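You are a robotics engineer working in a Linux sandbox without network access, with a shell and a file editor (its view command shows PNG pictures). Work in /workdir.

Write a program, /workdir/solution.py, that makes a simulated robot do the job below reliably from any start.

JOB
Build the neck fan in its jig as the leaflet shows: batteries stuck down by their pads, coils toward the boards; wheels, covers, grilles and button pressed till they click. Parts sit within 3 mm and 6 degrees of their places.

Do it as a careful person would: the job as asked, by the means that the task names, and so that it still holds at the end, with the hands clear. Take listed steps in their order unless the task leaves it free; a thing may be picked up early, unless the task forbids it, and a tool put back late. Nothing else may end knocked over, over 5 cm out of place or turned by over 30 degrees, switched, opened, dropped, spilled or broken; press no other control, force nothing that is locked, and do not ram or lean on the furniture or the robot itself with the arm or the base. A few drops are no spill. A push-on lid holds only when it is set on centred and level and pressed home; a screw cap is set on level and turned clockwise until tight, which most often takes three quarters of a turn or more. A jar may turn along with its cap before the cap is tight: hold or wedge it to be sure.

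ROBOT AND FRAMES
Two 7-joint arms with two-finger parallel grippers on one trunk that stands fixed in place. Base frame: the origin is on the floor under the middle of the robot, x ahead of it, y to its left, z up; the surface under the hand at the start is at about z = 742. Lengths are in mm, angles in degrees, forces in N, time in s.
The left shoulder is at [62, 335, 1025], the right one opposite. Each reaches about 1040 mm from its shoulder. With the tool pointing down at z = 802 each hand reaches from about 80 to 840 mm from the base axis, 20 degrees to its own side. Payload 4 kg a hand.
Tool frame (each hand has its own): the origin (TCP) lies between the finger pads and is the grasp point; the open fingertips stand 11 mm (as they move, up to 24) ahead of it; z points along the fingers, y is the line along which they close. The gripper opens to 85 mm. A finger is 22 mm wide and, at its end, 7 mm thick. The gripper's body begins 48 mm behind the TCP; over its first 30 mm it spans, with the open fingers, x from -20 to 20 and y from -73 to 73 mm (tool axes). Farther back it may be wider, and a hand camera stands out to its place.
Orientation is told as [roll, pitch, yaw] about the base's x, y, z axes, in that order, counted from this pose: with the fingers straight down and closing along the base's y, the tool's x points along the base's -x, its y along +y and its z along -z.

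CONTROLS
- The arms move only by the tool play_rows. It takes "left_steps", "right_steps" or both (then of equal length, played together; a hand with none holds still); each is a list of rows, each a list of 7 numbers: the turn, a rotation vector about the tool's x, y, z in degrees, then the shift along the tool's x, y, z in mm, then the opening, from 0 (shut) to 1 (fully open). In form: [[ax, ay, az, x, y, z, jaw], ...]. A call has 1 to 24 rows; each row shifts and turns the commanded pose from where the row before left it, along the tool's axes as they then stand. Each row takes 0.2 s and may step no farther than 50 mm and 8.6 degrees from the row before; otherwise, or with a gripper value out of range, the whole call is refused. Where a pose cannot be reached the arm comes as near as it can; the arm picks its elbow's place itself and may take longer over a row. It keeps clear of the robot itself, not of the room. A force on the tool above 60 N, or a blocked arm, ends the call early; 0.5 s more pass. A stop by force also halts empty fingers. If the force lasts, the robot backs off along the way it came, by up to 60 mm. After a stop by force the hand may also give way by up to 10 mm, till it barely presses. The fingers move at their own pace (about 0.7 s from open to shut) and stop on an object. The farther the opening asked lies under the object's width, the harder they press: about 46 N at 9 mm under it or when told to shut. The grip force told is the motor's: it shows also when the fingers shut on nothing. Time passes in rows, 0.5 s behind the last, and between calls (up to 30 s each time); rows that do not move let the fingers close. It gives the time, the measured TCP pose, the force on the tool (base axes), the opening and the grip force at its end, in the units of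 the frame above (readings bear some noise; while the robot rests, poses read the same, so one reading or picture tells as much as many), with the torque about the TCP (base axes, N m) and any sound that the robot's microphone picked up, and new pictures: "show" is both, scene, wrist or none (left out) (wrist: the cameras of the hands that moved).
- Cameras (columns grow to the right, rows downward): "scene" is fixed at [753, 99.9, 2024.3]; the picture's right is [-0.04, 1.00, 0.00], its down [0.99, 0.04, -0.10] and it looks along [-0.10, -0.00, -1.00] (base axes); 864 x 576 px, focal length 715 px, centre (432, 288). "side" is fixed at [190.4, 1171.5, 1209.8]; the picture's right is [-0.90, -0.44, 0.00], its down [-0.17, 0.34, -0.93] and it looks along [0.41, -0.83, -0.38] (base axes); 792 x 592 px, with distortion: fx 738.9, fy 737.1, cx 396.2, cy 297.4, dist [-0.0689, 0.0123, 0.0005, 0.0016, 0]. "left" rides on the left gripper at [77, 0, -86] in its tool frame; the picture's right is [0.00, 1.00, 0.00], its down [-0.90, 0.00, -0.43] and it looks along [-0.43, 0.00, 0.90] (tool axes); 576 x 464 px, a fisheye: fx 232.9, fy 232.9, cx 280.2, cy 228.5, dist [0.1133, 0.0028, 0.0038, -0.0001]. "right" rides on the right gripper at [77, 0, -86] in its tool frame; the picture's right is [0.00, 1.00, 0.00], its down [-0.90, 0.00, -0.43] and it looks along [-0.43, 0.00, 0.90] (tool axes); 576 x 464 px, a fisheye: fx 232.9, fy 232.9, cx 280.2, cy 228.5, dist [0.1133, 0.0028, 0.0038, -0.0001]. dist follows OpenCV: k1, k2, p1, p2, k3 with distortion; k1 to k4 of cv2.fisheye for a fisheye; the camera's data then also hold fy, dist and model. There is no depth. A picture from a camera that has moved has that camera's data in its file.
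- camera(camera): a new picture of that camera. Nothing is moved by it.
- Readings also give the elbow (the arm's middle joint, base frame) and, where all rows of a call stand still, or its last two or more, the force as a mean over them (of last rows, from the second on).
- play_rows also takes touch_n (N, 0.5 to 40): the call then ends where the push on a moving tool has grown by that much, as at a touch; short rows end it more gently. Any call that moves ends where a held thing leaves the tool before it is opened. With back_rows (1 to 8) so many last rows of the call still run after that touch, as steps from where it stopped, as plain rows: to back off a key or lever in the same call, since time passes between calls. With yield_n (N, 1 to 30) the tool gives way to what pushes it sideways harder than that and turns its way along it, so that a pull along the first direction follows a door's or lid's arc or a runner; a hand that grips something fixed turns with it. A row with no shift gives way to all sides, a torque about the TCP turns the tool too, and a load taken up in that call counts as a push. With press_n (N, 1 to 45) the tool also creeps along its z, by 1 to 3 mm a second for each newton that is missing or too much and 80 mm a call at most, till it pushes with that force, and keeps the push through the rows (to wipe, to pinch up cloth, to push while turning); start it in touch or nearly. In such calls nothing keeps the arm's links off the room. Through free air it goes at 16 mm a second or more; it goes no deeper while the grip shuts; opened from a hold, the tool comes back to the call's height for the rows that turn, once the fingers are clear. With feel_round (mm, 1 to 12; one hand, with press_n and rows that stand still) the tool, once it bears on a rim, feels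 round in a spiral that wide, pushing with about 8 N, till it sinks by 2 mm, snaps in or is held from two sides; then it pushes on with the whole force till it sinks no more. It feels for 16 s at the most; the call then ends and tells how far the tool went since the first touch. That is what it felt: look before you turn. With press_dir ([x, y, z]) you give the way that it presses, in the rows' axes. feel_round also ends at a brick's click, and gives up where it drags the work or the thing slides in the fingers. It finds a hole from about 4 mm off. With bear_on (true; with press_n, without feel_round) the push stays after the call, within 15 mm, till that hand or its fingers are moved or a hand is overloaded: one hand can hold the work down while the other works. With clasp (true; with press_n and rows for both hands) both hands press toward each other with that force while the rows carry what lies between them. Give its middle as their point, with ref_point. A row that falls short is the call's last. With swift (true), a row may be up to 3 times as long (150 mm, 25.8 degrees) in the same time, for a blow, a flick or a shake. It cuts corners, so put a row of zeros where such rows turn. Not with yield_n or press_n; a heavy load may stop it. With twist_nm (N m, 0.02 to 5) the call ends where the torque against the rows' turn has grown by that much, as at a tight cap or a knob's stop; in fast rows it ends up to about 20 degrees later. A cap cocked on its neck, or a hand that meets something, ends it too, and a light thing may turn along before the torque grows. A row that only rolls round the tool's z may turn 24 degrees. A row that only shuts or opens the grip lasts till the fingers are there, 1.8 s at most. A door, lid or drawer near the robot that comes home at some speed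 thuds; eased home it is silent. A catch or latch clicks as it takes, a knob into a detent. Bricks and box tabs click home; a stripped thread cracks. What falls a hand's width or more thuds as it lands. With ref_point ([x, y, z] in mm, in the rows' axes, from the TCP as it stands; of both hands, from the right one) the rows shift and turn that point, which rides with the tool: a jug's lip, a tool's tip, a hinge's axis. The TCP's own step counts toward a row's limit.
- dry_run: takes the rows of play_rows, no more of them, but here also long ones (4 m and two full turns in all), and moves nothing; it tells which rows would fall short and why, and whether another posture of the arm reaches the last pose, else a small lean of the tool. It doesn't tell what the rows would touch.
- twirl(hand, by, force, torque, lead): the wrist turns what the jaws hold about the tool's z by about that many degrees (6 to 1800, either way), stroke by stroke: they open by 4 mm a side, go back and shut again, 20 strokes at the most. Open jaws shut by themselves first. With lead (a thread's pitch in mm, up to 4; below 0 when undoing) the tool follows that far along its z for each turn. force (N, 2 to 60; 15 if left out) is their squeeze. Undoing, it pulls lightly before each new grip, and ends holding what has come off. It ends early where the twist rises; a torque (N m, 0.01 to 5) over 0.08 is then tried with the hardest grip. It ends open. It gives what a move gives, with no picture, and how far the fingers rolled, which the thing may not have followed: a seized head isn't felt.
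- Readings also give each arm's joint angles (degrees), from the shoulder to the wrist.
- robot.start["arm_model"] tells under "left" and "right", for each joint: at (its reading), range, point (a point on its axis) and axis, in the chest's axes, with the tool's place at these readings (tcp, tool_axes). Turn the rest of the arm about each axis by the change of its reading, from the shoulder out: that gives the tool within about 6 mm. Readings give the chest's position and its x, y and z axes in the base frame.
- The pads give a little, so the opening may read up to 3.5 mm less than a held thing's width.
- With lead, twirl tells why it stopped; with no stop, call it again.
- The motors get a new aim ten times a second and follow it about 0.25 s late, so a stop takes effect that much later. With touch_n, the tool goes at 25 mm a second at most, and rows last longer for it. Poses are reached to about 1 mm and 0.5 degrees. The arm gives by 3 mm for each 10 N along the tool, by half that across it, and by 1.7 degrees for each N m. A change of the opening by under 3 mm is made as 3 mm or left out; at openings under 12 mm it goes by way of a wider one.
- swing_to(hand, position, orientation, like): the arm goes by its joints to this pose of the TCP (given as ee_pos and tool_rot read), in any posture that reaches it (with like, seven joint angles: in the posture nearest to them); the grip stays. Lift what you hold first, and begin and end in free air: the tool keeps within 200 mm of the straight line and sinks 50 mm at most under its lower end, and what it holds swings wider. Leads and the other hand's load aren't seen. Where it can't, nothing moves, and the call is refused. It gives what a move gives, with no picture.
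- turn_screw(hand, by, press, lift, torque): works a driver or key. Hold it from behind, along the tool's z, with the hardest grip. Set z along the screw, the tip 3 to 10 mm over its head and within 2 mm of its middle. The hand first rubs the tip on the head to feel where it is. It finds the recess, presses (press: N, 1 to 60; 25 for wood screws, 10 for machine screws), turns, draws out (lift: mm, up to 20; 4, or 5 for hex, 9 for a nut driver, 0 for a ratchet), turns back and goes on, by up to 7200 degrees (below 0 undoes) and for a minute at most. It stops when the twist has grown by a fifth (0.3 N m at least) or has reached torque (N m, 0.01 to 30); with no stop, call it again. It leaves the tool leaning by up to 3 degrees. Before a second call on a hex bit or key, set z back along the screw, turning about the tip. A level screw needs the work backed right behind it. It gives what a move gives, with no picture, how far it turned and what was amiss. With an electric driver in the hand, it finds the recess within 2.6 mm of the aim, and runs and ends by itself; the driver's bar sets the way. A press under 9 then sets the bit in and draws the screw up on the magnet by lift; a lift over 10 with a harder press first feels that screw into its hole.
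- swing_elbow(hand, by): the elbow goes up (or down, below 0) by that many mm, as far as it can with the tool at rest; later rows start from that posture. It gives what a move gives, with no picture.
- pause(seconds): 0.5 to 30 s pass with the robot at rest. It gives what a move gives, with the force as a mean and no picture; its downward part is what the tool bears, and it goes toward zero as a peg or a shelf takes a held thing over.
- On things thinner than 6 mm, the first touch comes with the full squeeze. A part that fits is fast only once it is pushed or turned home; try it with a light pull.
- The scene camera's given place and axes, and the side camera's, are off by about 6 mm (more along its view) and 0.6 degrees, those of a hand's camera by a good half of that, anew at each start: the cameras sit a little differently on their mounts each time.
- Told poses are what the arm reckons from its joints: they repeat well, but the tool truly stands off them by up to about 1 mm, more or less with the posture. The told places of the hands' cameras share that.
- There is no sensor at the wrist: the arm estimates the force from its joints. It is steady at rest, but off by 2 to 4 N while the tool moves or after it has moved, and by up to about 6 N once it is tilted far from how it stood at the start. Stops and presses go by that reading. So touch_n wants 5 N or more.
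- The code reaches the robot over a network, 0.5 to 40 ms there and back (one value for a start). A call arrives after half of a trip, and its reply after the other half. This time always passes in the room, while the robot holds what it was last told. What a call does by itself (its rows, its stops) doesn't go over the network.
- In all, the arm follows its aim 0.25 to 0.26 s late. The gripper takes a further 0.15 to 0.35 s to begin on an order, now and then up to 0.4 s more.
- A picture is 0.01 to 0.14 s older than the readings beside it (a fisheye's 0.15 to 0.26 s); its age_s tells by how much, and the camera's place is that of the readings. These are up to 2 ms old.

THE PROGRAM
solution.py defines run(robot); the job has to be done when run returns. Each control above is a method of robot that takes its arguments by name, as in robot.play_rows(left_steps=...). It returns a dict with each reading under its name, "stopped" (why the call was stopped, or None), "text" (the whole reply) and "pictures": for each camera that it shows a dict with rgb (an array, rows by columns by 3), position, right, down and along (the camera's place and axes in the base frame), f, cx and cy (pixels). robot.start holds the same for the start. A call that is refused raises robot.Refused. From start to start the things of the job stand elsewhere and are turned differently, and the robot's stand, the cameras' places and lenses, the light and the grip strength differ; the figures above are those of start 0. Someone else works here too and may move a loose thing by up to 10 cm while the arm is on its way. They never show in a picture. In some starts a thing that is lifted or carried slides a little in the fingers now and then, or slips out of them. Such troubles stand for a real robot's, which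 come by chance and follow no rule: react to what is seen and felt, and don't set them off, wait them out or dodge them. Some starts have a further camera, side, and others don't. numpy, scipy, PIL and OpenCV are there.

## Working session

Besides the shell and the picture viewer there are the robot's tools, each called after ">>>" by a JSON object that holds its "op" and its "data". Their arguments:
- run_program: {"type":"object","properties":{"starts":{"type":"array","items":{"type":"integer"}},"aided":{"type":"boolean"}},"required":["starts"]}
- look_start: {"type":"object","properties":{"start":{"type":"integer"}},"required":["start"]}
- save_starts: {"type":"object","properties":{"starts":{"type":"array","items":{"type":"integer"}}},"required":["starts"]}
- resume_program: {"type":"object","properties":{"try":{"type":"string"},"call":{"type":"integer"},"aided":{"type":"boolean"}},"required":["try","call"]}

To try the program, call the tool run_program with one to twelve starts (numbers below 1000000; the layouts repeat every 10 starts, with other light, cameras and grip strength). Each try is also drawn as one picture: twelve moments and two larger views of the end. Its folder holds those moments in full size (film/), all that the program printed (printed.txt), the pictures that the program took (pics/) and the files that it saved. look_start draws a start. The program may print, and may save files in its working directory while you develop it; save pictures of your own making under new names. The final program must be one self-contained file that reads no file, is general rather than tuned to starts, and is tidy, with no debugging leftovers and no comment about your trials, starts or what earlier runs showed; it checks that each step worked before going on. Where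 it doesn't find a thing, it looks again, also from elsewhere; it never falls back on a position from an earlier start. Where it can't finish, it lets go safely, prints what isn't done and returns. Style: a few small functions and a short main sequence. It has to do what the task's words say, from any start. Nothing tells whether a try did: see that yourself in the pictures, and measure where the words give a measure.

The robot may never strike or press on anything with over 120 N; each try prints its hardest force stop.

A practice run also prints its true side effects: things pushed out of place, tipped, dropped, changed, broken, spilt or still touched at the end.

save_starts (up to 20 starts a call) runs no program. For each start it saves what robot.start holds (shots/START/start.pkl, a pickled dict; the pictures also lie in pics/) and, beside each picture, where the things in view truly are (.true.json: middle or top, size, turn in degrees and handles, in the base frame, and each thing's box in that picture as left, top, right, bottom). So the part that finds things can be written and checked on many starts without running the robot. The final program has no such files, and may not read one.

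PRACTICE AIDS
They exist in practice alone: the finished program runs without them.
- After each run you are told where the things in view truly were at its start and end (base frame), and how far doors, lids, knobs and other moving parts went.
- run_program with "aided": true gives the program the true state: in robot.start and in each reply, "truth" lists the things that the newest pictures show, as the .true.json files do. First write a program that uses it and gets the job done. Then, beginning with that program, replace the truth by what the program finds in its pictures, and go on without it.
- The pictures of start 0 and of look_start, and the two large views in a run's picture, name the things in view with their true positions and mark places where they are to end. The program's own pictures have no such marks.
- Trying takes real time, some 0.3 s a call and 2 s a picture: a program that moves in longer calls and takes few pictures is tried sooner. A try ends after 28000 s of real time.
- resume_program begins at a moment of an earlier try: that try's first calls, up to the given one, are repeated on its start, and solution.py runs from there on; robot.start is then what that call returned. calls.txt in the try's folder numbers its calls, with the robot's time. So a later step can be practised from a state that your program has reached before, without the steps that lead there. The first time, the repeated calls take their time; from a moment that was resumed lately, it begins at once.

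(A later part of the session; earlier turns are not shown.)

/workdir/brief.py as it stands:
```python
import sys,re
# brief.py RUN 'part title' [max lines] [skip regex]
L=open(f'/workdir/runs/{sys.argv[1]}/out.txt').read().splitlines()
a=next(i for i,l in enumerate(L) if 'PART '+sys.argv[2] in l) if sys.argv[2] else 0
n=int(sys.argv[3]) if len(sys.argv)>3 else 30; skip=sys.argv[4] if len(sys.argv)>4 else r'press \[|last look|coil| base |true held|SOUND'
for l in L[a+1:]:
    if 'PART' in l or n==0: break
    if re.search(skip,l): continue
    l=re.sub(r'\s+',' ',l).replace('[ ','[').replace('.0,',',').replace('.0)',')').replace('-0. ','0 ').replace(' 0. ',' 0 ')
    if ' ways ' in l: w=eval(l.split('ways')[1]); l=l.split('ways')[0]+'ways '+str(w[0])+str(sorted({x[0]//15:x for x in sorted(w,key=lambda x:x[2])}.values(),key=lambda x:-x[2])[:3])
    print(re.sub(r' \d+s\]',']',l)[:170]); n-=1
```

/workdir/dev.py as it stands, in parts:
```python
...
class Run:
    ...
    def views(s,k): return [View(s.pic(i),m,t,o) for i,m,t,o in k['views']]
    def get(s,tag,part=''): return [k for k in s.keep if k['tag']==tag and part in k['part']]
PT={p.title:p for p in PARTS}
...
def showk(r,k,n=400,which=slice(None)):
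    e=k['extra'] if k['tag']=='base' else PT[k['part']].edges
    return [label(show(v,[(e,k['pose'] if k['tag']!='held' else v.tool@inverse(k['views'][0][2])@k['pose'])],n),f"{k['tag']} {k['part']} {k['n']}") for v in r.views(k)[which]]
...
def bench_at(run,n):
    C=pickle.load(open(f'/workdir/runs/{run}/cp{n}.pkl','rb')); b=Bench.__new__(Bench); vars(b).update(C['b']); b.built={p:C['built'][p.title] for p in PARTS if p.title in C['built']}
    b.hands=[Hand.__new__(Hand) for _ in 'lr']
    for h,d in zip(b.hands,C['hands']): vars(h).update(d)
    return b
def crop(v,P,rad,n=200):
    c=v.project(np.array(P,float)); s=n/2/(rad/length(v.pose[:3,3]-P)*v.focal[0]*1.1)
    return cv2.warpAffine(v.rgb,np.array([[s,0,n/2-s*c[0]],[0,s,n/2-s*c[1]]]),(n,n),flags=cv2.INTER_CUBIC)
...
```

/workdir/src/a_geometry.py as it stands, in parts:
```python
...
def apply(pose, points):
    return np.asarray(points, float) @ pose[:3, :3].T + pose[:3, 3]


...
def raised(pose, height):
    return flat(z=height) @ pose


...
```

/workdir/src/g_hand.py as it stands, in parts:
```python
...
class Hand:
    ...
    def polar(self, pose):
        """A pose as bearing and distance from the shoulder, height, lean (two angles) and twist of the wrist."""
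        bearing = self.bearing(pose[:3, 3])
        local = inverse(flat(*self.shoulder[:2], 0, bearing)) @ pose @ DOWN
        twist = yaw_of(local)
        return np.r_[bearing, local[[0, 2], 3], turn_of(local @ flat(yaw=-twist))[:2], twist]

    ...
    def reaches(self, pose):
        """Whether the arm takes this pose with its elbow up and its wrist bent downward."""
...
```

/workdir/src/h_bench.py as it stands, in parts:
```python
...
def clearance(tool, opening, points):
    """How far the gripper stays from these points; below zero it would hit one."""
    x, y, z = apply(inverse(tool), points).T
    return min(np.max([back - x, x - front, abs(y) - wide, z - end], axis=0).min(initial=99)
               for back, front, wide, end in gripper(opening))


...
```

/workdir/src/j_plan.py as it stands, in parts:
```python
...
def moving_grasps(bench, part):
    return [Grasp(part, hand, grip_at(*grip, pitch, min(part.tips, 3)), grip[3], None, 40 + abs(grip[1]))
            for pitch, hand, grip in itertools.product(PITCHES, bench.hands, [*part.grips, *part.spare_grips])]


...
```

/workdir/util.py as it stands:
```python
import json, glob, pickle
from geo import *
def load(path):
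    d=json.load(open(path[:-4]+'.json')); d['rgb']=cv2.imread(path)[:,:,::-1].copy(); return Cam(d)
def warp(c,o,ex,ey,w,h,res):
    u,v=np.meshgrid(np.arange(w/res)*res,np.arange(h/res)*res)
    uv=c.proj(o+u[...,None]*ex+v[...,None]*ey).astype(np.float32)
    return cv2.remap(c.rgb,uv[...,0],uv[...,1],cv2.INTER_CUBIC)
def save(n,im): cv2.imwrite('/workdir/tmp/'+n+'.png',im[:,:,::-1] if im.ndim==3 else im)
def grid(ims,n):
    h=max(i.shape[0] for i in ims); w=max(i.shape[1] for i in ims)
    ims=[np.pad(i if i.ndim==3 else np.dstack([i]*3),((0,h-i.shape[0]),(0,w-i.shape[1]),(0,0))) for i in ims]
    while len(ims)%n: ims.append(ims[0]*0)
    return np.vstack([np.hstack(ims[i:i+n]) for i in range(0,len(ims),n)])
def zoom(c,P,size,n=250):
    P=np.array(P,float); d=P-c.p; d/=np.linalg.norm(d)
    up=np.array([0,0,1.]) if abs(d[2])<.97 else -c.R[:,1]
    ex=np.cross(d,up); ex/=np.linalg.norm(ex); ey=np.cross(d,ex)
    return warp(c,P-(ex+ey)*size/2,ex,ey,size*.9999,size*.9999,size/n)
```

>>> {"op": "run_program", "data": {"starts": [20,21,22,23], "aided": true}}

```text
start 20: the program ran to its end; ended at 1292 s after 739 calls; force stops 0; side effects: none; picture: runs/025_start20/film.png
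truly, at the start (base frame, mm): left bare shell middle [642.0, 320.0, 759.0], turned -84.0 degrees; blower motor middle [472.0, 174.0, 755.0], turned 168.0 degrees; window plate middle [697.0, 605.0, 753.0], turned -142.0 degrees; padded battery middle [870.0, -160.0, 758.0], turned 140.0 degrees; charging board middle [853.0, 471.0, 753.0], turned -64.0 degrees; right bare shell middle [710.0, -54.0, 759.0], turned -84.0 degrees; blower motor middle [744.0, -303.0, 755.0], turned 34.0 degrees; window plate middle [596.0, -311.0, 753.0], turned 4.0 degrees; padded battery middle [707.0, -377.0, 758.0], turned 131.0 degrees; control board middle [735.0, -243.0, 753.0], turned -55.0 degrees; neck band middle [575.0, 408.0, 754.0], turned -163.0 degrees; blower wheel middle [594.0, 691.0, 754.0], turned -60.0 degrees; left shell cover middle [352.0, 285.0, 755.0], turned -170.0 degrees; blue intake grille middle [712.0, 412.0, 752.0], turned -76.0 degrees; blower wheel middle [958.0, -305.0, 754.0], turned 148.0 degrees; right shell cover middle [699.0, -154.0, 757.0], turned -89.0 degrees
truly, at the end (base frame, mm): left bare shell middle [649.0, 200.0, 771.0], turned -84.0 degrees; blower motor middle [579.0, 199.0, 769.0], turned -170.0 degrees; window plate middle [579.0, 198.0, 784.0], turned -174.0 degrees; padded battery middle [646.0, 206.0, 772.0], turned 6.0 degrees; charging board middle [853.0, 471.0, 753.0], turned -64.0 degrees; right bare shell middle [666.0, 62.0, 771.0], turned -84.0 degrees; blower motor middle [598.0, 48.0, 769.0], turned 40.0 degrees; window plate middle [597.0, 49.0, 784.0], turned 5.0 degrees; padded battery middle [664.0, 56.0, 772.0], turned 5.0 degrees; control board middle [720.0, 65.0, 775.0], turned -83.0 degrees; neck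 band middle [575.0, 408.0, 754.0], turned -163.0 degrees; blower wheel middle [579.0, 199.0, 772.0], turned -102.0 degrees; left shell cover middle [352.0, 285.0, 755.0], turned -170.0 degrees; blue intake grille middle [712.0, 412.0, 752.0], turned -76.0 degrees; blower wheel middle [598.0, 48.0, 772.0], turned 167.0 degrees; right shell cover middle [699.0, -154.0, 757.0], turned -89.0 degrees
right board: something is in its way
Stopped: the left board lies out of reach.
Not done: left board, neck band, right cover, left cover, right button, right grille, left grille

start 21: the program ran to its end; ended at 1928 s after 1166 calls; force stops 0; side effects: none; picture: runs/025_start21/film.png
truly, at the start (base frame, mm): left bare shell middle [418.0, 155.0, 756.0], turned -158.0 degrees; blower motor middle [579.0, 688.0, 752.0], turned -60.0 degrees; window plate middle [677.0, 533.0, 750.0], turned -22.0 degrees; padded battery middle [760.0, -316.0, 755.0], turned -157.0 degrees; charging board middle [658.0, 428.0, 750.0], turned -59.0 degrees; right bare shell middle [615.0, 27.0, 756.0], turned -89.0 degrees; blower motor middle [423.0, 14.0, 752.0], turned 44.0 degrees; window plate middle [809.0, -296.0, 750.0], turned 10.0 degrees; padded battery middle [500.0, -133.0, 755.0], turned -85.0 degrees; control board middle [681.0, -251.0, 750.0], turned -76.0 degrees; neck band middle [808.0, 689.0, 751.0], turned -9.0 degrees; blower wheel middle [526.0, 468.0, 751.0], turned -76.0 degrees; left shell cover middle [408.0, 411.0, 752.0], turned 20.0 degrees; blue intake grille middle [577.0, 627.0, 749.0], turned 14.0 degrees; blower wheel middle [600.0, -181.0, 751.0], turned 53.0 degrees; right shell cover middle [649.0, -66.0, 754.0],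 turned -85.0 degrees
truly, at the end (base frame, mm): left bare shell middle [615.0, 279.0, 768.0], turned -88.0 degrees; blower motor middle [547.0, 282.0, 766.0], turned -88.0 degrees; window plate middle [547.0, 283.0, 781.0], turned -86.0 degrees; padded battery middle [615.0, 285.0, 769.0], turned 1.0 degrees; charging board middle [670.0, 285.0, 772.0], turned -89.0 degrees; right bare shell middle [620.0, 141.0, 768.0], turned -88.0 degrees; blower motor middle [550.0, 133.0, 766.0], turned 89.0 degrees; window plate middle [551.0, 132.0, 781.0], turned 2.0 degrees; padded battery middle [618.0, 135.0, 769.0], turned 3.0 degrees; control board middle [674.0, 140.0, 772.0], turned -88.0 degrees; neck band middle [719.0, 213.0, 769.0], turned -88.0 degrees; blower wheel middle [547.0, 282.0, 769.0], turned -93.0 degrees; left shell cover middle [615.0, 279.0, 783.0], turned -88.0 degrees; blue intake grille middle [577.0, 627.0, 749.0], turned 14.0 degrees; blower wheel middle [550.0, 133.0, 769.0], turned 36.0 degrees; right shell cover middle [620.0, 141.0, 784.0], turned -88.0 degrees
left shell: it is no longer where it was
left shell: it slipped out of the fingers
left board: it slid in the fingers
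neck band: it slid in the fingers
right button: it slid in the fingers
right button: it slipped out of the fingers
right button: it slid in the fingers
Stopped: the right button could not be built in.
Not done: right button, right grille, left grille

start 22: the program ran to its end; ended at 1945 s after 1162 calls; force stops 0; side effects: none; picture: runs/025_start22/film.png
truly, at the start (base frame, mm): left bare shell middle [651.0, 231.0, 750.0], turned -91.0 degrees; blower motor middle [380.0, 192.0, 746.0], turned 41.0 degrees; window plate middle [514.0, 421.0, 744.0], turned -79.0 degrees; padded battery middle [783.0, -432.0, 749.0], turned 64.0 degrees; charging board middle [812.0, 367.0, 744.0], turned 115.0 degrees; right bare shell middle [405.0, 48.0, 750.0], turned -166.0 degrees; blower motor middle [628.0, -125.0, 746.0], turned -77.0 degrees; window plate middle [716.0, -142.0, 744.0], turned 160.0 degrees; padded battery middle [628.0, -384.0, 749.0], turned 78.0 degrees; control board middle [874.0, -197.0, 744.0], turned -147.0 degrees; neck band middle [801.0, 494.0, 745.0], turned -87.0 degrees; blower wheel middle [890.0, 331.0, 745.0], turned 62.0 degrees; left shell cover middle [663.0, 335.0, 747.0], turned -86.0 degrees; blue intake grille middle [587.0, 442.0, 744.0], turned -15.0 degrees; blower wheel middle [462.0, -340.0, 745.0], turned 139.0 degrees; right shell cover middle [434.0, -206.0, 748.0], turned 116.0 degrees
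truly, at the end (base frame, mm): left bare shell middle [620.0, 117.0, 762.0], turned -93.0 degrees; blower motor middle [551.0, 126.0, 760.0], turned 71.0 degrees; window plate middle [551.0, 127.0, 775.0], turned -93.0 degrees; padded battery middle [610.0, -27.0, 763.0], turned -3.0 degrees; charging board middle [675.0, 118.0, 766.0], turned -94.0 degrees; right bare shell middle [613.0, -21.0, 762.0], turned -93.0 degrees; blower motor middle [543.0, -24.0, 760.0], turned -99.0 degrees; window plate middle [544.0, -23.0, 775.0], turned 168.0 degrees; padded battery middle [618.0, 123.0, 763.0], turned -3.0 degrees; control board middle [667.0, -27.0, 766.0], turned -93.0 degrees; neck band middle [718.0, 43.0, 763.0], turned -93.0 degrees; blower wheel middle [551.0, 126.0, 763.0], turned 9.0 degrees; left shell cover middle [620.0, 117.0, 777.0], turned -92.0 degrees; blue intake grille middle [551.0, 126.0, 786.0], turned -32.0 degrees; blower wheel middle [543.0, -24.0, 763.0], turned 136.0 degrees; right shell cover middle [613.0, -21.0, 778.0], turned -93.0 degrees
left wheel: it slipped out of the fingers
The neck fan is built.

start 23: the program ran to its end; ended at 1887 s after 1110 calls; force stops 0; side effects: none; picture: runs/025_start23/film.png
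truly, at the start (base frame, mm): left bare shell middle [476.0, 27.0, 756.0], turned -171.0 degrees; blower motor middle [627.0, 367.0, 752.0], turned 133.0 degrees; window plate middle [522.0, 430.0, 750.0], turned 82.0 degrees; padded battery middle [668.0, -307.0, 755.0], turned 59.0 degrees; charging board middle [655.0, 103.0, 750.0], turned -35.0 degrees; right bare shell middle [388.0, -191.0, 756.0], turned 0.0 degrees; blower motor middle [606.0, -471.0, 752.0], turned -168.0 degrees; window plate middle [695.0, -529.0, 750.0], turned -178.0 degrees; padded battery middle [738.0, -215.0, 761.0], turned 91.0 degrees; control board middle [731.0, -315.0, 750.0], turned 169.0 degrees; neck band middle [717.0, 252.0, 751.0], turned -174.0 degrees; blower wheel middle [690.0, 471.0, 752.0], turned 141.0 degrees; left shell cover middle [481.0, 257.0, 753.0], turned -102.0 degrees; blue intake grille middle [932.0, 283.0, 750.0], turned 26.0 degrees; blower wheel middle [815.0, -329.0, 752.0], turned -97.0 degrees; right shell cover middle [391.0, -434.0, 754.0], turned -30.0 degrees
truly, at the end (base frame, mm): left bare shell middle [634.0, 0.0, 768.0], turned -87.0 degrees; blower motor middle [565.0, 2.0, 766.0], turned 136.0 degrees; window plate middle [564.0, 2.0, 782.0], turned 3.0 degrees; padded battery middle [639.0, -145.0, 769.0], turned 3.0 degrees; charging board middle [689.0, 6.0, 772.0], turned -86.0 degrees; right bare shell middle [641.0, -139.0, 768.0], turned -87.0 degrees; blower motor middle [572.0, -148.0, 766.0], turned -149.0 degrees; window plate middle [572.0, -149.0, 782.0], turned -177.0 degrees; padded battery middle [631.0, 6.0, 769.0], turned 3.0 degrees; control board middle [695.0, -140.0, 772.0], turned -88.0 degrees; neck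 band middle [739.0, -64.0, 769.0], turned -87.0 degrees; blower wheel middle [565.0, 2.0, 769.0], turned 129.0 degrees; left shell cover middle [634.0, 0.0, 783.0], turned -87.0 degrees; blue intake grille middle [564.0, 2.0, 792.0], turned -31.0 degrees; blower wheel middle [572.0, -148.0, 769.0], turned -96.0 degrees; right shell cover middle [641.0, -139.0, 784.0], turned -87.0 degrees
left shell: the fingers did not get hold of it
left board: it slid in the fingers
right button: it slid in the fingers
The neck fan is built.
```

```bash
cd /workdir && head -12 runs/025_start20/out.txt | cut -c1-200; python3 brief.py 025_start20 'right board' 30; python3 brief.py 025_start20 'left board' 30; python3 stats.py '025_*'
```

```text
[23 54s] cal left [669.64 132.3  760.05  -0.    -0.     6.27] [ 2.18  3.9  -1.99] [-0.22  0.02 -0.19] 0.96
[47 102s] cal right [669.63 132.69 760.45  -0.    -0.     6.28] [6.91 2.61 3.22] [ 0.01 -0.11 -0.02] 0.89
[49 104s] leaflet [171.6   49.22 -12.     0.    -0.    -4.14] [np.float64(0.46502492181453836), np.float64(0.47182383298826475), np.float64(0.8466666666666667), np.float64(0.8466666666666667), np.floa
[52 113s]    spots right battery [(0.83, 872.0, -162.0, 748.0), (0.77, 710.0, -380.0, 748.0), (0.17, 852.0, -146.0, 748.0), (0.14, 692.0, -362.0, 748.0)]
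[62 135s]   seen right battery right [ 870.43 -159.98    0.26   -0.      0.    140.21] 1.0
[62 135s]    coil 36.83 1.49
[62 135s]    pad 0 [0. 0.]
[71 149s]   seen right battery right [ 708.08 -378.76   -0.52   -0.      0.    130.6 ] 1.0
[71 149s]    coil 36.89 0.78
[71 149s]    pad 0 [0. 0.]
[71 149s] PART right shell
[73 153s]    spots right shell [(0.57, 640.0, -68.0, 748.0), (0.44, 570.0, 318.0, 748.0), (0.18, 666.0, -64.0, 748.0), (0.16, 620.0, -156.0, 748.0)]
[627] spots right board [(0.36, 734, -244, 748), (0.16, 650, 74, 748), (0.15, 636, 30, 748), (0.14, 672, 38, 748)]
[636] spots right board [(0.58, 735, -242, 748), (0.01, 754, -175, 748), (0.01, 729, -180, 748), (0.01, 800, -219, 748)]
[636] seen right board right [734.9 -242.52 -0.12 0 0. 35.02] 0.69
[636] grasp right turn None pitch 0.0 cost 40 41.32 [7.56 684.45 775.43 0 0 27.46]
[645] grip 12.2 37.9 [-0.58 0 0.45 -0.2 -0.1 0.06] [-0.1 1.5 -0.5]
[649] set down [472. 68. 748.45 0 0. 44.01] [0.15 0.45 -0.5 ] [31.9 55. -23.2 76. 23.5 53.8 -16.2]
[660] spots right board [(0.66, 473, 69, 748), (0, 534, 133, 748), (0, 537, 106, 748), (0, 539, 80, 748)]
[660] seen right board right [472.88 68.35 0.17 0 0 43.87] 0.71
[660] grasp left turn -360 pitch 8.0 cost 3.77 11.85 [-31.73 488.16 778. -1.99 -7.75 -14.4 ]
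[671] spots right board [(0.77, 473, 68, 748), (0, 540, 69, 748), (0, 545, 118, 748), (0, 546, 19, 748)]
[671] seen right board left [472.69 68.63 0.32 0 0 43.97] 0.76
[678] grip 8.4 27.6 [0.89 -0.11 0.2 -0.07 -0.2 -0.23] [-0.5 -0.7 0.5]
[682] held [1.62 0.13 0.01 0 -0.01 -0.72 0 0.21] 0.65 | [3.35 -2.57 -1.37] 0.64
[683] TROUBLE something is in its way
[686] set down [472.88 68.35 748.61 0 0 43.87] [0.46 -0.13 -0.22] [10.6 45. -30.2 105. 38.2 31.8 -17.9]
[697] spots right board [(0.75, 474, 68, 748), (0, 534, 118, 748), (0, 540, 67, 748), (0, 549, 24, 748)]
[697] seen right board left [474.2 67.49 0.55 0 0 43.8 ] 0.77
[697] grasp left turn -360 pitch 8.0 cost 3.78 11.85 [-31.73 489.74 778.38 -2. -7.75 -14.47]
[704] grip 8.4 26.8 [0.29 0.38 0.35 -0.02 -0.1 0.15] [-0.3 -0.9 -0.1]
[708] held [0.45 -0.04 -0.01 0 -0.03 -0.51 0 0.21] 0.6 | [2.39 -3.02 -0.3 ] 0.61
[714] lower [0 0] True [0.16 -0.05 0.78] [-2. -0.6 2.2]
[725] seen right board left [719.41 64.96 22.1 0 0 6.61] 0.9
[725] CHECK right board [-0.69 0.12 0.28 0 -0.01 0.44] rise 0.28 [42.12 -72.37 10.5 0 0. 0.34]
[728] spots left board [(0.58, 852, 470, 748), (0.23, 778, 142, 748), (0.14, 752, 94, 748), (0.13, 742, 186, 748)]
[737] seen left board left [852.85 470.51 -0.44 0 0 25.95] 0.97
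[739] END real 738 cpu 54 pics 170
== seen table
shell    11 med [0.5 9.9] min [-0.   9.8] max [ 0.8 10. ]
motor    10 med [-0.3  9.6] min [-0.7  8.9] max [0.1 9.7]
wheel    12 med [0.3 8.7] min [-0.3  8.3] max [1.1 9. ]
plate    8 med [-0.1  9.9] min [-0.6  9.9] max [ 0.3 10. ]
battery  13 med [ 0.3 10. ] min [-0.2 10. ] max [ 0.9 10. ]
board    17 med [0.2 8.4] min [-0.4  6.6] max [0.9 9.8]
band     7 med [0.2 9.6] min [-0.2  9.2] max [0.7 9.9]
cover    8 med [ 0.5 10. ] min [0.  9.9] max [ 1.3 10. ]
button   9 med [ 0.4 10. ] min [-0.   8.8] max [ 1.8 10. ]
grille   5 med [ 0.4 10. ] min [ 0.3 10. ] max [ 1. 10.]
== grip
shell    9 med [49.3 25.1 -0.1 -0.1 -0.8] min [48.7  0.1 -0.6 -0.6 -4.4] max [60.  29.1  0.5  4.3 -0.1]
motor    8 med [14.  40.  -0.   0.1  0. ] min [13.6 38.  -0.3 -0.5 -0.2] max [14.1 44.9  0.1  0.6  0.6]
wheel    11 med [40.8 37.4 -0.1 -0.  -0. ] min [39.1 34.9 -0.6 -0.7 -1. ] max [40.9 40.9  0.3  0.8  0.9]
plate    10 med [13.3 39.  -0.1 -0.1 -0.3] min [13.1 36.8 -0.3 -0.5 -0.6] max [13.6 41.9  0.3  0.7  0.4]
battery  10 med [17.9 40.3 -0.1 -0.1 -0.1] min [17.8 37.3 -0.8 -0.4 -0.3] max [18.  45.5  0.5  0.6  0.9]
board    14 med [ 8.3 36.8  0.1  0.1 -0.1] min [ 5.6 26.8 -0.6 -0.4 -0.8] max [12.5 44.6  0.9  0.6  0.5]
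band     6 med [14.8 41.9  0.1 -0.1  0.3] min [14.3 38.6 -0.5 -0.4 -0.2] max [15.2 44.9  0.4  0.   0.4]
cover    6 med [51.5 40.3  0.1 -0.   0. ] min [51.5 37.1 -0.6 -0.7 -0.3] max [52.  43.5  0.5  0.5  0.5]
button   7 med [12.7 39.7 -0.1  0.2 -0.2] min [12.7 38.2 -0.5 -0.3 -0.4] max [13.1 42.8  0.5  0.7  0.9]
grille   5 med [41.6 37.1  0.  -0.   0.2] min [41.3 35.  -0.3 -0.3 -0.6] max [42.1 42.7  0.2  0.4  0.2]
== held
shell    8 med [0.1 0.1 9.2 9.2] min [-0.3 -0.4  8.9  8.8] max [0.2 0.9 9.3 9.3]
motor    8 med [0.2 0.1 3.5 3.7] min [-0.6 -0.4  2.3  2.7] max [0.8 0.3 5.2 5.2]
wheel    8 med [0.1 0.2 6.2 6.2] min [-0.2 -0.2  5.1  5.1] max [0.5 0.6 7.3 7.1]
plate    10 med [0.4 0.2 8.4 8.6] min [-0.2 -0.3  7.1  7.3] max [0.7 0.6 9.3 9.3]
battery  8 med [0.1 0.3 9.5 9.7] min [-0.2  0.1  8.4  8.8] max [ 1.4  0.7 10.  10. ]
board    10 med [0.3 0.1 6.7 7.3] min [-0.4 -0.2  5.7  6.1] max [1.6 0.3 8.7 8.8]
band     4 med [0.1 0.6 7.3 7.9] min [-2.  -0.9  6.3  6.9] max [0.7 0.7 8.3 8.8]
cover    6 med [0.2 0.1 9.8 9.8] min [ 0.  -0.4  9.5  9.6] max [0.8 0.3 9.8 9.8]
button   6 med [0.3 0.3 6.3 8.3] min [-0.3 -0.1  5.4  6.1] max [0.6 0.5 8.6 9.5]
grille   4 med [0.4 0.2 9.  9.1] min [ 0.1 -0.2  8.8  8.8] max [0.6 0.4 9.3 9.5]
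== lower
shell    8 med [ 0.5 -0.2  0.4  1. ] min [ 0.1 -0.6 -0.1  1. ] max [0.9 0.3 0.7 1. ]
motor    8 med [ 0.6 -0.1 -0.7  1. ] min [ 0.4 -0.3 -1.2  1. ] max [ 1.1  0.3 -0.2  1. ]
plate    10 med [ 0.5 -0.   0.   1. ] min [-0.2 -0.6 -0.6  1. ] max [0.9 0.6 0.7 1. ]
board    7 med [ 0.2 -0.1  0.1  1. ] min [-0.1 -0.7 -0.   1. ] max [0.8 0.4 0.8 1. ]
band     3 med [0.3 0.5 0.3 1. ] min [ 0.  -0.8 -0.4  1. ] max [0.3 1.2 2.8 4. ]
cover    6 med [ 0.7 -0.4  1.1  1. ] min [-0.1 -0.5  0.6  1. ] max [1.1 0.5 1.4 1. ]
button   3 med [ 0.6  0.  -0.1  1. ] min [ 0.   0.  -0.2  1. ] max [0.8 0.2 0.5 1. ]
grille   4 med [ 0.5 -0.2  1.3  1. ] min [ 0.3 -0.3  0.9  1. ] max [0.7 0.5 1.5 1. ]
== seen seat
shell    8 med [12.4  9.9] min [11.9  9.8] max [12.9 10. ]
motor    8 med [14.   8.2] min [13.2  7.9] max [14.7  8.5]
wheel    16 med [18.2 10. ] min [17.   9.6] max [19.7 10. ]
plate    10 med [31.1  9.3] min [30.2  7.3] max [31.4  9.7]
battery  16 med [14.1 10. ] min [13.7  9.9] max [14.8 10. ]
board    7 med [22.4  8.7] min [22.1  8.2] max [23.   9.5]
band     3 med [18.6  8. ] min [18.3  7.8] max [18.8  8.4]
cover    12 med [31.2  9.1] min [30.3  9. ] max [32.4  9.3]
button   8 med [44.9  9.8] min [44.6  9.3] max [45.9  9.9]
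grille   8 med [42.9 10. ] min [41.7  9.5] max [43.8 10. ]
== final
shell    8 med [ 0.2 -0.   0.5  0.1  0.6] min [-0.6 -0.8  0.3 -0.1  0.3] max [0.8 0.5 0.7 0.2 0.7]
motor    8 med [ 0.7 -0.2 -0.6 -0.1 -0.6] min [-0.1 -0.5 -1.  -0.5 -1. ] max [ 0.8  0.1 -0.1  0.5 -0.1]
wheel    8 med [-0.2 -0.2 -0.2  0.1 -0.2] min [-0.6 -0.6 -0.4 -0.2 -0.4] max [0.6 0.6 0.3 0.4 0.3]
plate    8 med [ 0.2 -0.  -0.3 -0.1 -0.3] min [-0.1 -0.5 -1.  -0.8 -1. ] max [0.5 0.4 0.1 0.7 0.1]
battery  8 med [-0.2 -0.  -0.2 -0.2 -0.2] min [-1.1 -0.3 -0.5 -0.9 -0.5] max [ 1.2  0.6 -0.1  0.9 -0.1]
board    7 med [-0.2  0.2  0.3 -0.1  0.3] min [-0.7 -0.7  0.1 -0.8  0.1] max [0.5 0.6 0.8 0.4 0.8]
band     3 med [-0.  -0.9  0.1  0.   0.1] min [-0.1 -1.4  0.1 -0.7  0.1] max [0.2 1.2 0.2 1.1 0.2]
cover    6 med [-0.  -0.2  0.1  0.1  0.1] min [-0.4 -0.4  0.  -0.4  0.1] max [0.4 0.6 0.2 0.2 0.2]
button   3 med [-0.2 -0.2 -0.7  0.2 -0.7] min [-0.8 -0.4 -0.7 -0.1 -0.7] max [-0.2 -0.1 -0.4  0.2 -0.4]
grille   4 med [ 0.   0.  -0.3 -0.1 -0.3] min [-0.1 -0.1 -0.5 -0.4 -0.5] max [ 0.1  0.1 -0.2  0.2 -0.2]
```

View /workdir/runs/025_start20/film.png

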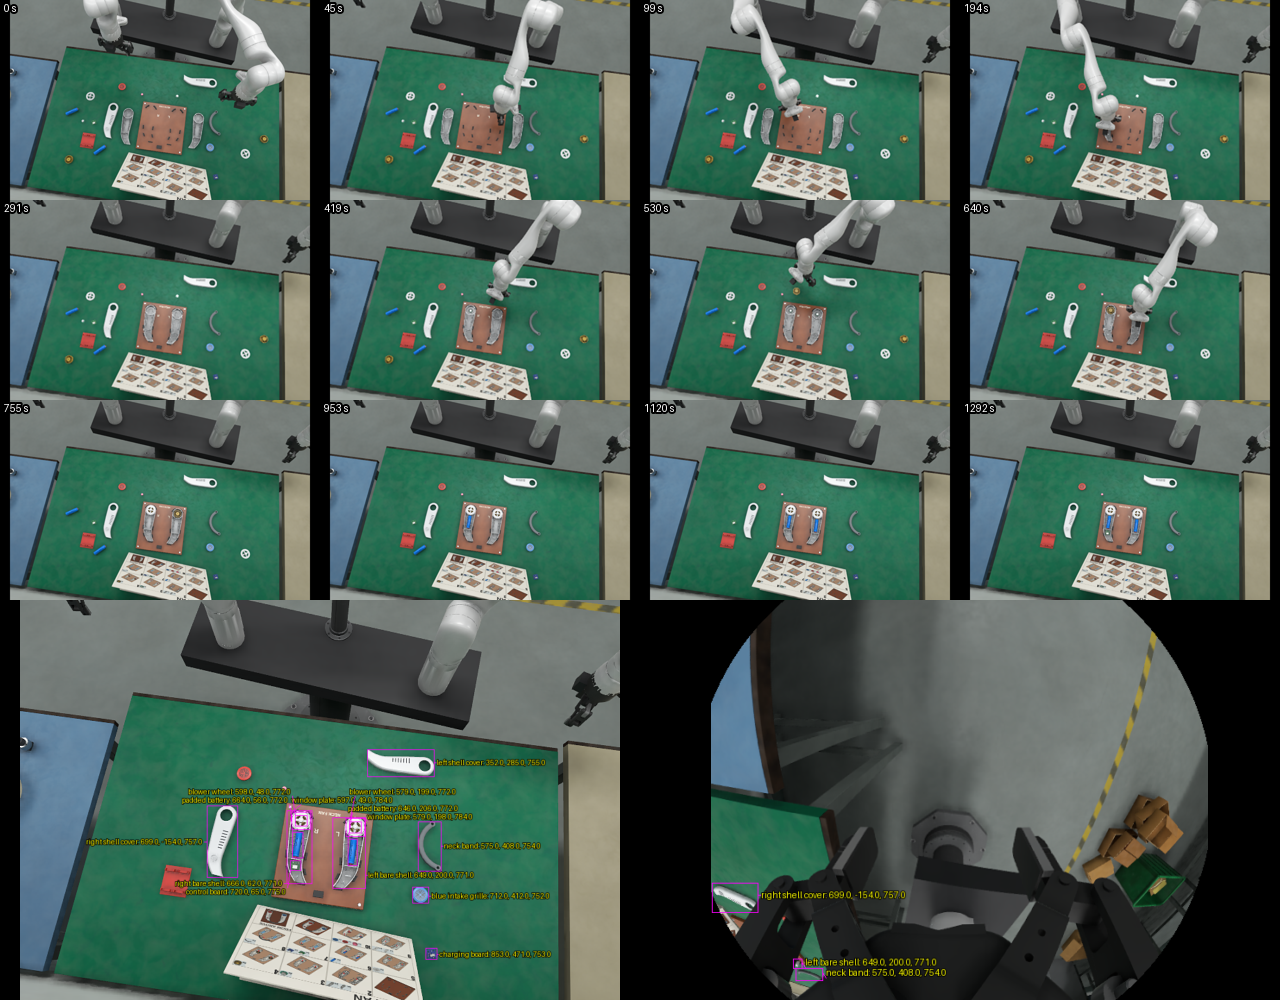

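```bash
cd /workdir && python3 - <<'EOF'
from dev import *
b=bench_at('025_start20',11); r=Run('025_start20'); k=r.get('seen','left board')[-1]; P=k['pose']; p=PT['left board']; h=b.hands[0]
print(b.leaflet[:,1].max(), b.leaflet[:,0].min(), b.floor)
for g in moving_grasps(b,p):
    if g.hand is h:
        T=P@g.grip
        if h.reaches(T): print(round(g.pitch),g.width,h.polar(T),h.reaches(raised(T,b.floor-T[2,3])),clearance(T,g.width+8,b.leaflet).round(),clearance(raised(T,32),g.width+40,b.leaflet).round())
print(p.spare_grips)
EOF
python3 brief.py 025_start21 'right button' 70; python3 brief.py 025_start21 'left shell' 30
```

```text
419.21889137415303 826.9691446395558 835.0311778419518
24 12 [ 10.06 805.62 777.5    6.57 -23.08  15.9 ] True 2.0 5.0
32 12 [ 10.01 803.18 777.28   8.79 -30.77  15.94] True 6.0 5.0
40 12 [  9.95 800.51 776.54  11.03 -38.45  16.  ] True 6.0 5.0
[(4.4, 0, 0, 12), (4.4, 0, 180, 12)]
[931] spots right button [(0.91, 438, -270, 745), (0.19, 732, -142, 745), (0.17, 804, -202, 745), (0.16, 806, -142, 745)]
[940] seen right button right [437.43 -271.81 0.08 0 0. 0 ] 1.0
[940] grasp left turn -300 pitch 0.0 cost 0.73 2.34 [-57.91 710.37 773.81 0 0 -2.09]
[952] seen right button left [437.58 -271.47 0.36 0 0 0 ] 1.0
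[959] grip 12.7 39.7 [0.15 0.25 0.89 0 -0.1 0.1 ] [-1.4 2. 0.6]
[964] held [0.32 0.26 0.02 0 -0.01 0 -0.01 -0.21] 0.6 | [-2.59 4.49 -2.96] 0.82
[964] TROUBLE it slid in the fingers
[968] set down [437.43 -271.81 745.22 0 0. 0 ] [0.59 -0.26 0.37] [51.6 76. -32.7 27.3 32.1 80.8 -6.3]
[981] seen right button right [437.61 -272.26 0.11 0 0 0 ] 1.0
[981] grasp left turn -300 pitch 0.0 cost 0.73 2.35 [-57.91 710.85 773.85 0 0. -2.09]
[992] seen right button left [437.84 -271.85 0.59 0 0 0 ] 1.0
[999] grip 12.7 39.1 [0.45 -0.31 -0.18 -0.1 0 -0.1 ] [-0.5 2.1 -0.1]
[1001] STOP stopped in row 24 (left hand): the held thing left the tool; the commanded pose is now the measured one
[1001] TROUBLE it slipped out of the fingers
[1011] spots right button [(1, 633, 76, 769), (0.99, 635, 76, 781), (0.98, 630, 76, 757), (0.95, 627, 76, 745)]
[1011] seen right button left [627.46 75.52 1.77 0 0 0. ] 0.88
[1023] ways (1, 0.8, 154)[(2, 0.8, 155), (178, 0.8, 147)]
[1023] any way [627.91 75.29 0.09 1.56 0.64 -152.99] tilt 1.68 0.8
[1023] grasp left turn -60 pitch 16.0 cost 0.71 17.91 [-23.99 621.23 777.51 -14.94 -5.73 -69. ]
[1031] grip 12.7 40.0 [0.29 0.66 0.59 -0.07 0 -0.09] [-0.4 4.1 0.9]
[1035] held [0.12 -0.14 0.01 0 -0.03 0 0 -0.17] 0.66 | [-1.37 2.92 -3.91] 0.84
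[1035] TROUBLE it slid in the fingers
[1038] set down [627.45 75.52 746.82 0 0 -152.99] [0.07 -0.64 -0.03] [-8.6 70.2 -60.2 70.7 47.8 59.1 46.6]
[1049] seen right button left [627.91 74.94 0.68 0 0. -152.99] 0.89
[1049] grasp left turn -60 pitch 16.0 cost 0.71 18.07 [-24.03 621.88 776.52 -14.93 -5.74 -68.97]
[1056] grip 12.7 40.0 [-0.47 -0.03 -0.23 -0.2 -0.1 0.01] [-0.5 0.1 0.8]
[1060] held [0.55 0.37 0.02 0 -0.04 0 -0.01 -0.22] 0.86 | [-0.66 2.5 -3.91] 0.95
[1065] lower [0 0] True [0.01 0.02 -0.14] [-1. 2.9 1.7]
[1076] seen right button left [674.21 140.64 44.65 0 0 2.29] 0.98
[1076] CHECK right button [0.05 0.18 -0.83 0 0 0.24] rise -0.83 [40.81 -71.9 32.45 0 0 0.28]
[1100] seen right button left [673.88 140.48 44.83 0 0. 2.29] 0.99
[1100] CHECK right button [-0.44 0.12 -0.64 0 0 0.28] rise -0.64 [40.48 -72.05 32.63 0 0 0.28]
[1124] seen right button left [673.53 140.36 44.97 0 0 2.29] 0.95
[1124] CHECK right button [-0.65 -0.02 -0.54 0 0 0.24] rise -0.54 [40.12 -72.16 32.77 0 0 0.28]
[1148] seen right button left [673.46 140.23 45.15 0 0 2.29] 0.97
[1148] CHECK right button [-0.75 -0.14 -0.43 0 0. 0.25] rise -0.43 [40.05 -72.29 32.95 0 0 0.28]
[1166] END real 1495 cpu 83 pics 254
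[126] spots left shell [(0.57, 398, 220, 745), (0.37, 554, 128, 745), (0.19, 688, 144, 745), (0.18, 426, 144, 745)]
[135] seen left shell left [396.71 221.35 0.79 0 0 -68.13] 0.99
[135] grasp left turn 0 pitch 0.0 cost 0.03 1.06 [-24.29 392.71 773.23 0 0 -43.84]
[138] TROUBLE it is no longer where it was
[147] spots left shell [(0.72, 409, 279, 745), (0.19, 420, 256, 745), (0.18, 445, 201, 745), (0.17, 468, 153, 745)]
[147] seen left shell left [409.47 277.97 0.76 0 0 -66.7 ] 0.99
[147] grasp left turn 0 pitch 0.0 cost 0.03 1.24 [-15.67 386.38 773.2 0 0 -51.02]
[153] STOP stopped in row 1 (left hand): the held thing left the tool; the commanded pose is now the measured one
[153] TROUBLE it slipped out of the fingers
[162] seen left shell left [403.29 277.98 0.68 0 0 -64.31] 1.0
[162] grasp left turn 0 pitch 0.0 cost 0.03 1.25 [-15.69 382.24 773.13 0 0 -48.62]
[169] grip 48.7 27.1 [-0.17 0.24 -0.78 0.2 0.3 0.07] [-2.4 0.3 6.1]
[173] held [-0.07 0.19 0.06 0 -0.09 -0.16 -0.02 0.05] 0.92 | [-0.12 0.15 -0.12] 0.93
[177] lower [0 0] True [0.43 -0.13 0.42] [-1.7 0.4 0.6]
[188] seen left shell left [546.38 283.02 12.88 0 0 2.16] 0.99
[188] CHECK left shell [0.44 -0.15 0.69 0 0 0.16] rise 0.7 [-81.96 74.85 0.69 0 0 0.16]
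```

```bash
cd /workdir && python3 brief.py 025_start21 'right button' 170 'spots|seen|grasp|last|grip| held| base' | head -50; echo; python3 brief.py 025_start22 'right button' 170 'spots|grasp|last|grip| base';  python3 brief.py 025_start23 'right button' 170 'spots|grasp|last|grip| base'
python3 - <<'EOF'
from dev import *
r=Run('025_start21'); ims=[]
for k in r.get('held','button'): ims+=showk(r,k,260)
K=r.get('seen','button')
for k in (K[0],K[4],K[6],K[-1]):
    ims+=[crop(v,apply(k['pose'],(0,0,5)),14,260) for v in r.views(k)[:1]]
k=r.get('any','button')[0]; ims+=[crop(v,apply(k['pose'],(0,0,5)),14,260) for v in r.views(k)[3:]]
r=Run('025_start22');K=r.get('seen','button')
for k in K:
    ims+=[crop(v,apply(k['pose'],(0,0,5)),14,260) for v in r.views(k)[:1]]
save('t',grid(ims,5))
EOF
```

```text
[964] TROUBLE it slid in the fingers
[968] set down [437.43 -271.81 745.22 0 0. 0 ] [0.59 -0.26 0.37] [51.6 76. -32.7 27.3 32.1 80.8 -6.3]
[1001] TROUBLE it slipped out of the fingers
[1023] ways (1, 0.8, 154)[(2, 0.8, 155), (178, 0.8, 147)]
[1023] any way [627.91 75.29 0.09 1.56 0.64 -152.99] tilt 1.68 0.8
[1035] TROUBLE it slid in the fingers
[1038] set down [627.45 75.52 746.82 0 0 -152.99] [0.07 -0.64 -0.03] [-8.6 70.2 -60.2 70.7 47.8 59.1 46.6]
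[1065] lower [0 0] True [0.01 0.02 -0.14] [-1. 2.9 1.7]
[1076] CHECK right button [0.05 0.18 -0.83 0 0 0.24] rise -0.83 [40.81 -71.9 32.45 0 0 0.28]
[1078] press [0.59 -0.04 -0.03] [1.1 -0.2 2.2]
[1079] press [0.99 -0.24 -0.43] [0.7 0 5.8]
[1080] press [1.29 -0.44 -0.53] [-0.1 -0.1 10.8]
[1081] press [1.59 -0.84 -0.73] [-2.3 0.7 16.4]
[1082] press [1.59 -0.94 -0.93] [-3.4 1. 21.5]
[1083] press [1.49 -1.04 -1.03] [-4.3 2.2 25.7]
[1084] press [1.39 -1.04 -1.13] [-5.5 2.2 30.6]
[1085] press [1.39 -0.94 -1.33] [-6.4 2.1 35.3]
[1086] press [1.19 -0.94 -1.43] [-6.3 2.8 40. ]
[1087] press [1.09 -0.94 -1.53] [-7.6 2.9 45.3]
[1088] press [0.89 -0.94 -1.63] [-7.7 2.8 49. ]
[1089] press [0.69 -0.94 -1.73] [-6. 2.3 49.6]
[1100] CHECK right button [-0.44 0.12 -0.64 0 0 0.28] rise -0.64 [40.48 -72.05 32.63 0 0 0.28]
[1102] press [0.52 -0.28 -0.01] [1.9 -1.9 0.5]
[1103] press [1.02 -0.58 -0.41] [1. -1.6 5.1]
[1104] press [1.52 -0.68 -0.71] [-0.3 -1.4 10.2]
[1105] press [1.92 -0.88 -0.91] [-1.1 -0.1 14.3]
[1106] press [2.02 -1.08 -1.01] [-3. 0.7 19.9]
[1107] press [1.92 -0.98 -1.21] [-4.1 0.8 24.8]
[1108] press [2.02 -1.08 -1.31] [-6.1 1.6 30.6]
[1109] press [1.72 -1.08 -1.41] [-5.7 1.8 34.1]
[1110] press [1.62 -0.98 -1.51] [-6.3 1.7 38.8]
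[1111] press [1.62 -1.08 -1.61] [-7.5 2.9 44.2]
[1112] press [1.32 -0.98 -1.81] [-7. 2.2 48.8]
[1113] press [1.02 -0.88 -1.81] [-5.2 2. 49.8]
[1124] CHECK right button [-0.65 -0.02 -0.54 0 0 0.24] rise -0.54 [40.12 -72.16 32.77 0 0 0.28]
[1126] press [1.07 -0.46 -0.35] [0.8 -1.2 1.4]
[1127] press [0.87 -0.36 -0.75] [0.3 -1. 5.3]
[1128] press [1.27 -0.66 -1.05] [0.5 -0.7 10. ]
[1129] press [1.67 -0.96 -1.25] [-0.9 -0.1 14.3]
[1130] press [2.07 -1.06 -1.25] [-2.2 0.3 19.6]
[1131] press [2.07 -1.16 -1.35] [-3.6 1.5 25.1]
[1132] press [2.07 -1.06 -1.55] [-4.5 1.7 29.8]
[1133] press [2.17 -1.06 -1.65] [-6. 2.2 34.1]
[1134] press [1.97 -1.06 -1.75] [-5.7 2.5 38.7]
[1135] press [1.77 -0.96 -1.85] [-6.5 2.9 43.9]
[1136] press [1.67 -0.86 -1.95] [-7.1 2.9 49. ]
[1137] press [1.57 -0.86 -2.05] [-5.7 2.8 50.1]
[1148] CHECK right button [-0.75 -0.14 -0.43 0 0. 0.25] rise -0.43 [40.05 -72.29 32.95 0 0 0.28]
[1150] press [-0.26 -0.03 -0.33] [-1.8 -2.7 1.8]
[1151] press [0.04 -0.33 -0.83] [-1.9 -2. 5.7]

[1001] seen right button right [602.36 -460.94 0.2 0 0 0. ] 1.0
[1013] held [0.34 0.24 0.01 0 -0.02 0 -0.02 -0.18] 0.8 | [-1.38 2.75 -1.94] 0.86
[1017] lower [0 0] True [0.76 0.25 0.46] [-2.1 -0.3 1.3]
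[1028] seen right button right [667.29 -27.67 45.57 0 0 -2.86] 0.93
[1028] CHECK right button [-0.65 -0.19 0.17 0 0.01 -0.07] rise 0.17 [40.1 -72.45 33.56 0 0. 0.01]
[1030] press [0.71 0.27 0.75] [-0.1 0 2.4]
[1031] press [0.51 0.37 0.55] [0.7 -0.6 6.1]
[1032] press [0.81 0.37 0.35] [-1.1 -1.6 11.3]
[1033] press [1.11 0.27 0.25] [-2.2 -1.5 15. ]
[1034] press [1.11 0.07 -0.05] [-2.3 -2.1 19.6]
[1035] SOUND ['heard: snap'] [('heard', 'snap')]
[1035] press [0.61 -0.23 -0.95] [-4.1 -2.9 24.1]
[1046] seen right button right [667.78 -27.77 44.7 0 0 -2.86] 0.95
[1046] CHECK right button [-0.24 -0.41 -0.68 0 0.01 -0.13] rise -0.68 [40.59 -72.53 32.69 0 0. 0.01]
[900] seen right button right [714.36 -235.1 0.37 0 0 0 ] 1.0
[911] held [0.51 0.45 0.02 0 -0.01 0 -0.01 -0.19] 0.56 | [-2.61 5.07 -2.41] 0.72
[911] TROUBLE it slid in the fingers
[914] set down [714.36 -235.1 746.22 0 0 0 ] [-0.13 0.34 0.59] [-0.6 65.6 -24.8 50.8 24.4 67.8 -5. ]
[925] seen right button right [713.75 -234.97 -0.01 0 0 0 ] 1.0
[936] held [-0.34 0.4 0 0 -0.01 0 0 -0.12] 0.54 | [-2.39 3.13 0.37] 0.61
[942] lower [0 0] False [0.63 0.04 -0.24] [-3.7 0.8 5.8]
[953] seen right button right [696.03 -140.28 45.87 0 0 2.77] 0.98
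[953] CHECK right button [0.2 -0.48 0.25 0 0 0.31] rise 0.25 [41.11 -73.39 33.87 0 0 -0.27]
[955] press [0.97 0.18 0.35] [-0.6 0.8 0.2]
[956] press [0.27 0.28 -0.05] [-0.8 1.1 4.8]
[957] press [0.67 0.58 -0.25] [-1.2 0.4 9. ]
[958] SOUND ['heard: snap'] [('heard', 'snap')]
[958] press [0.37 0.28 -1.35] [-3.2 -0.5 12.6]
[969] seen right button right [695.32 -139.97 44.89 0 0. 2.77] 0.98
[969] CHECK right button [-0.2 -0.25 -0.72 0 0.01 0.22] rise -0.72 [40.41 -73.04 32.9 0 0 -0.27]
```

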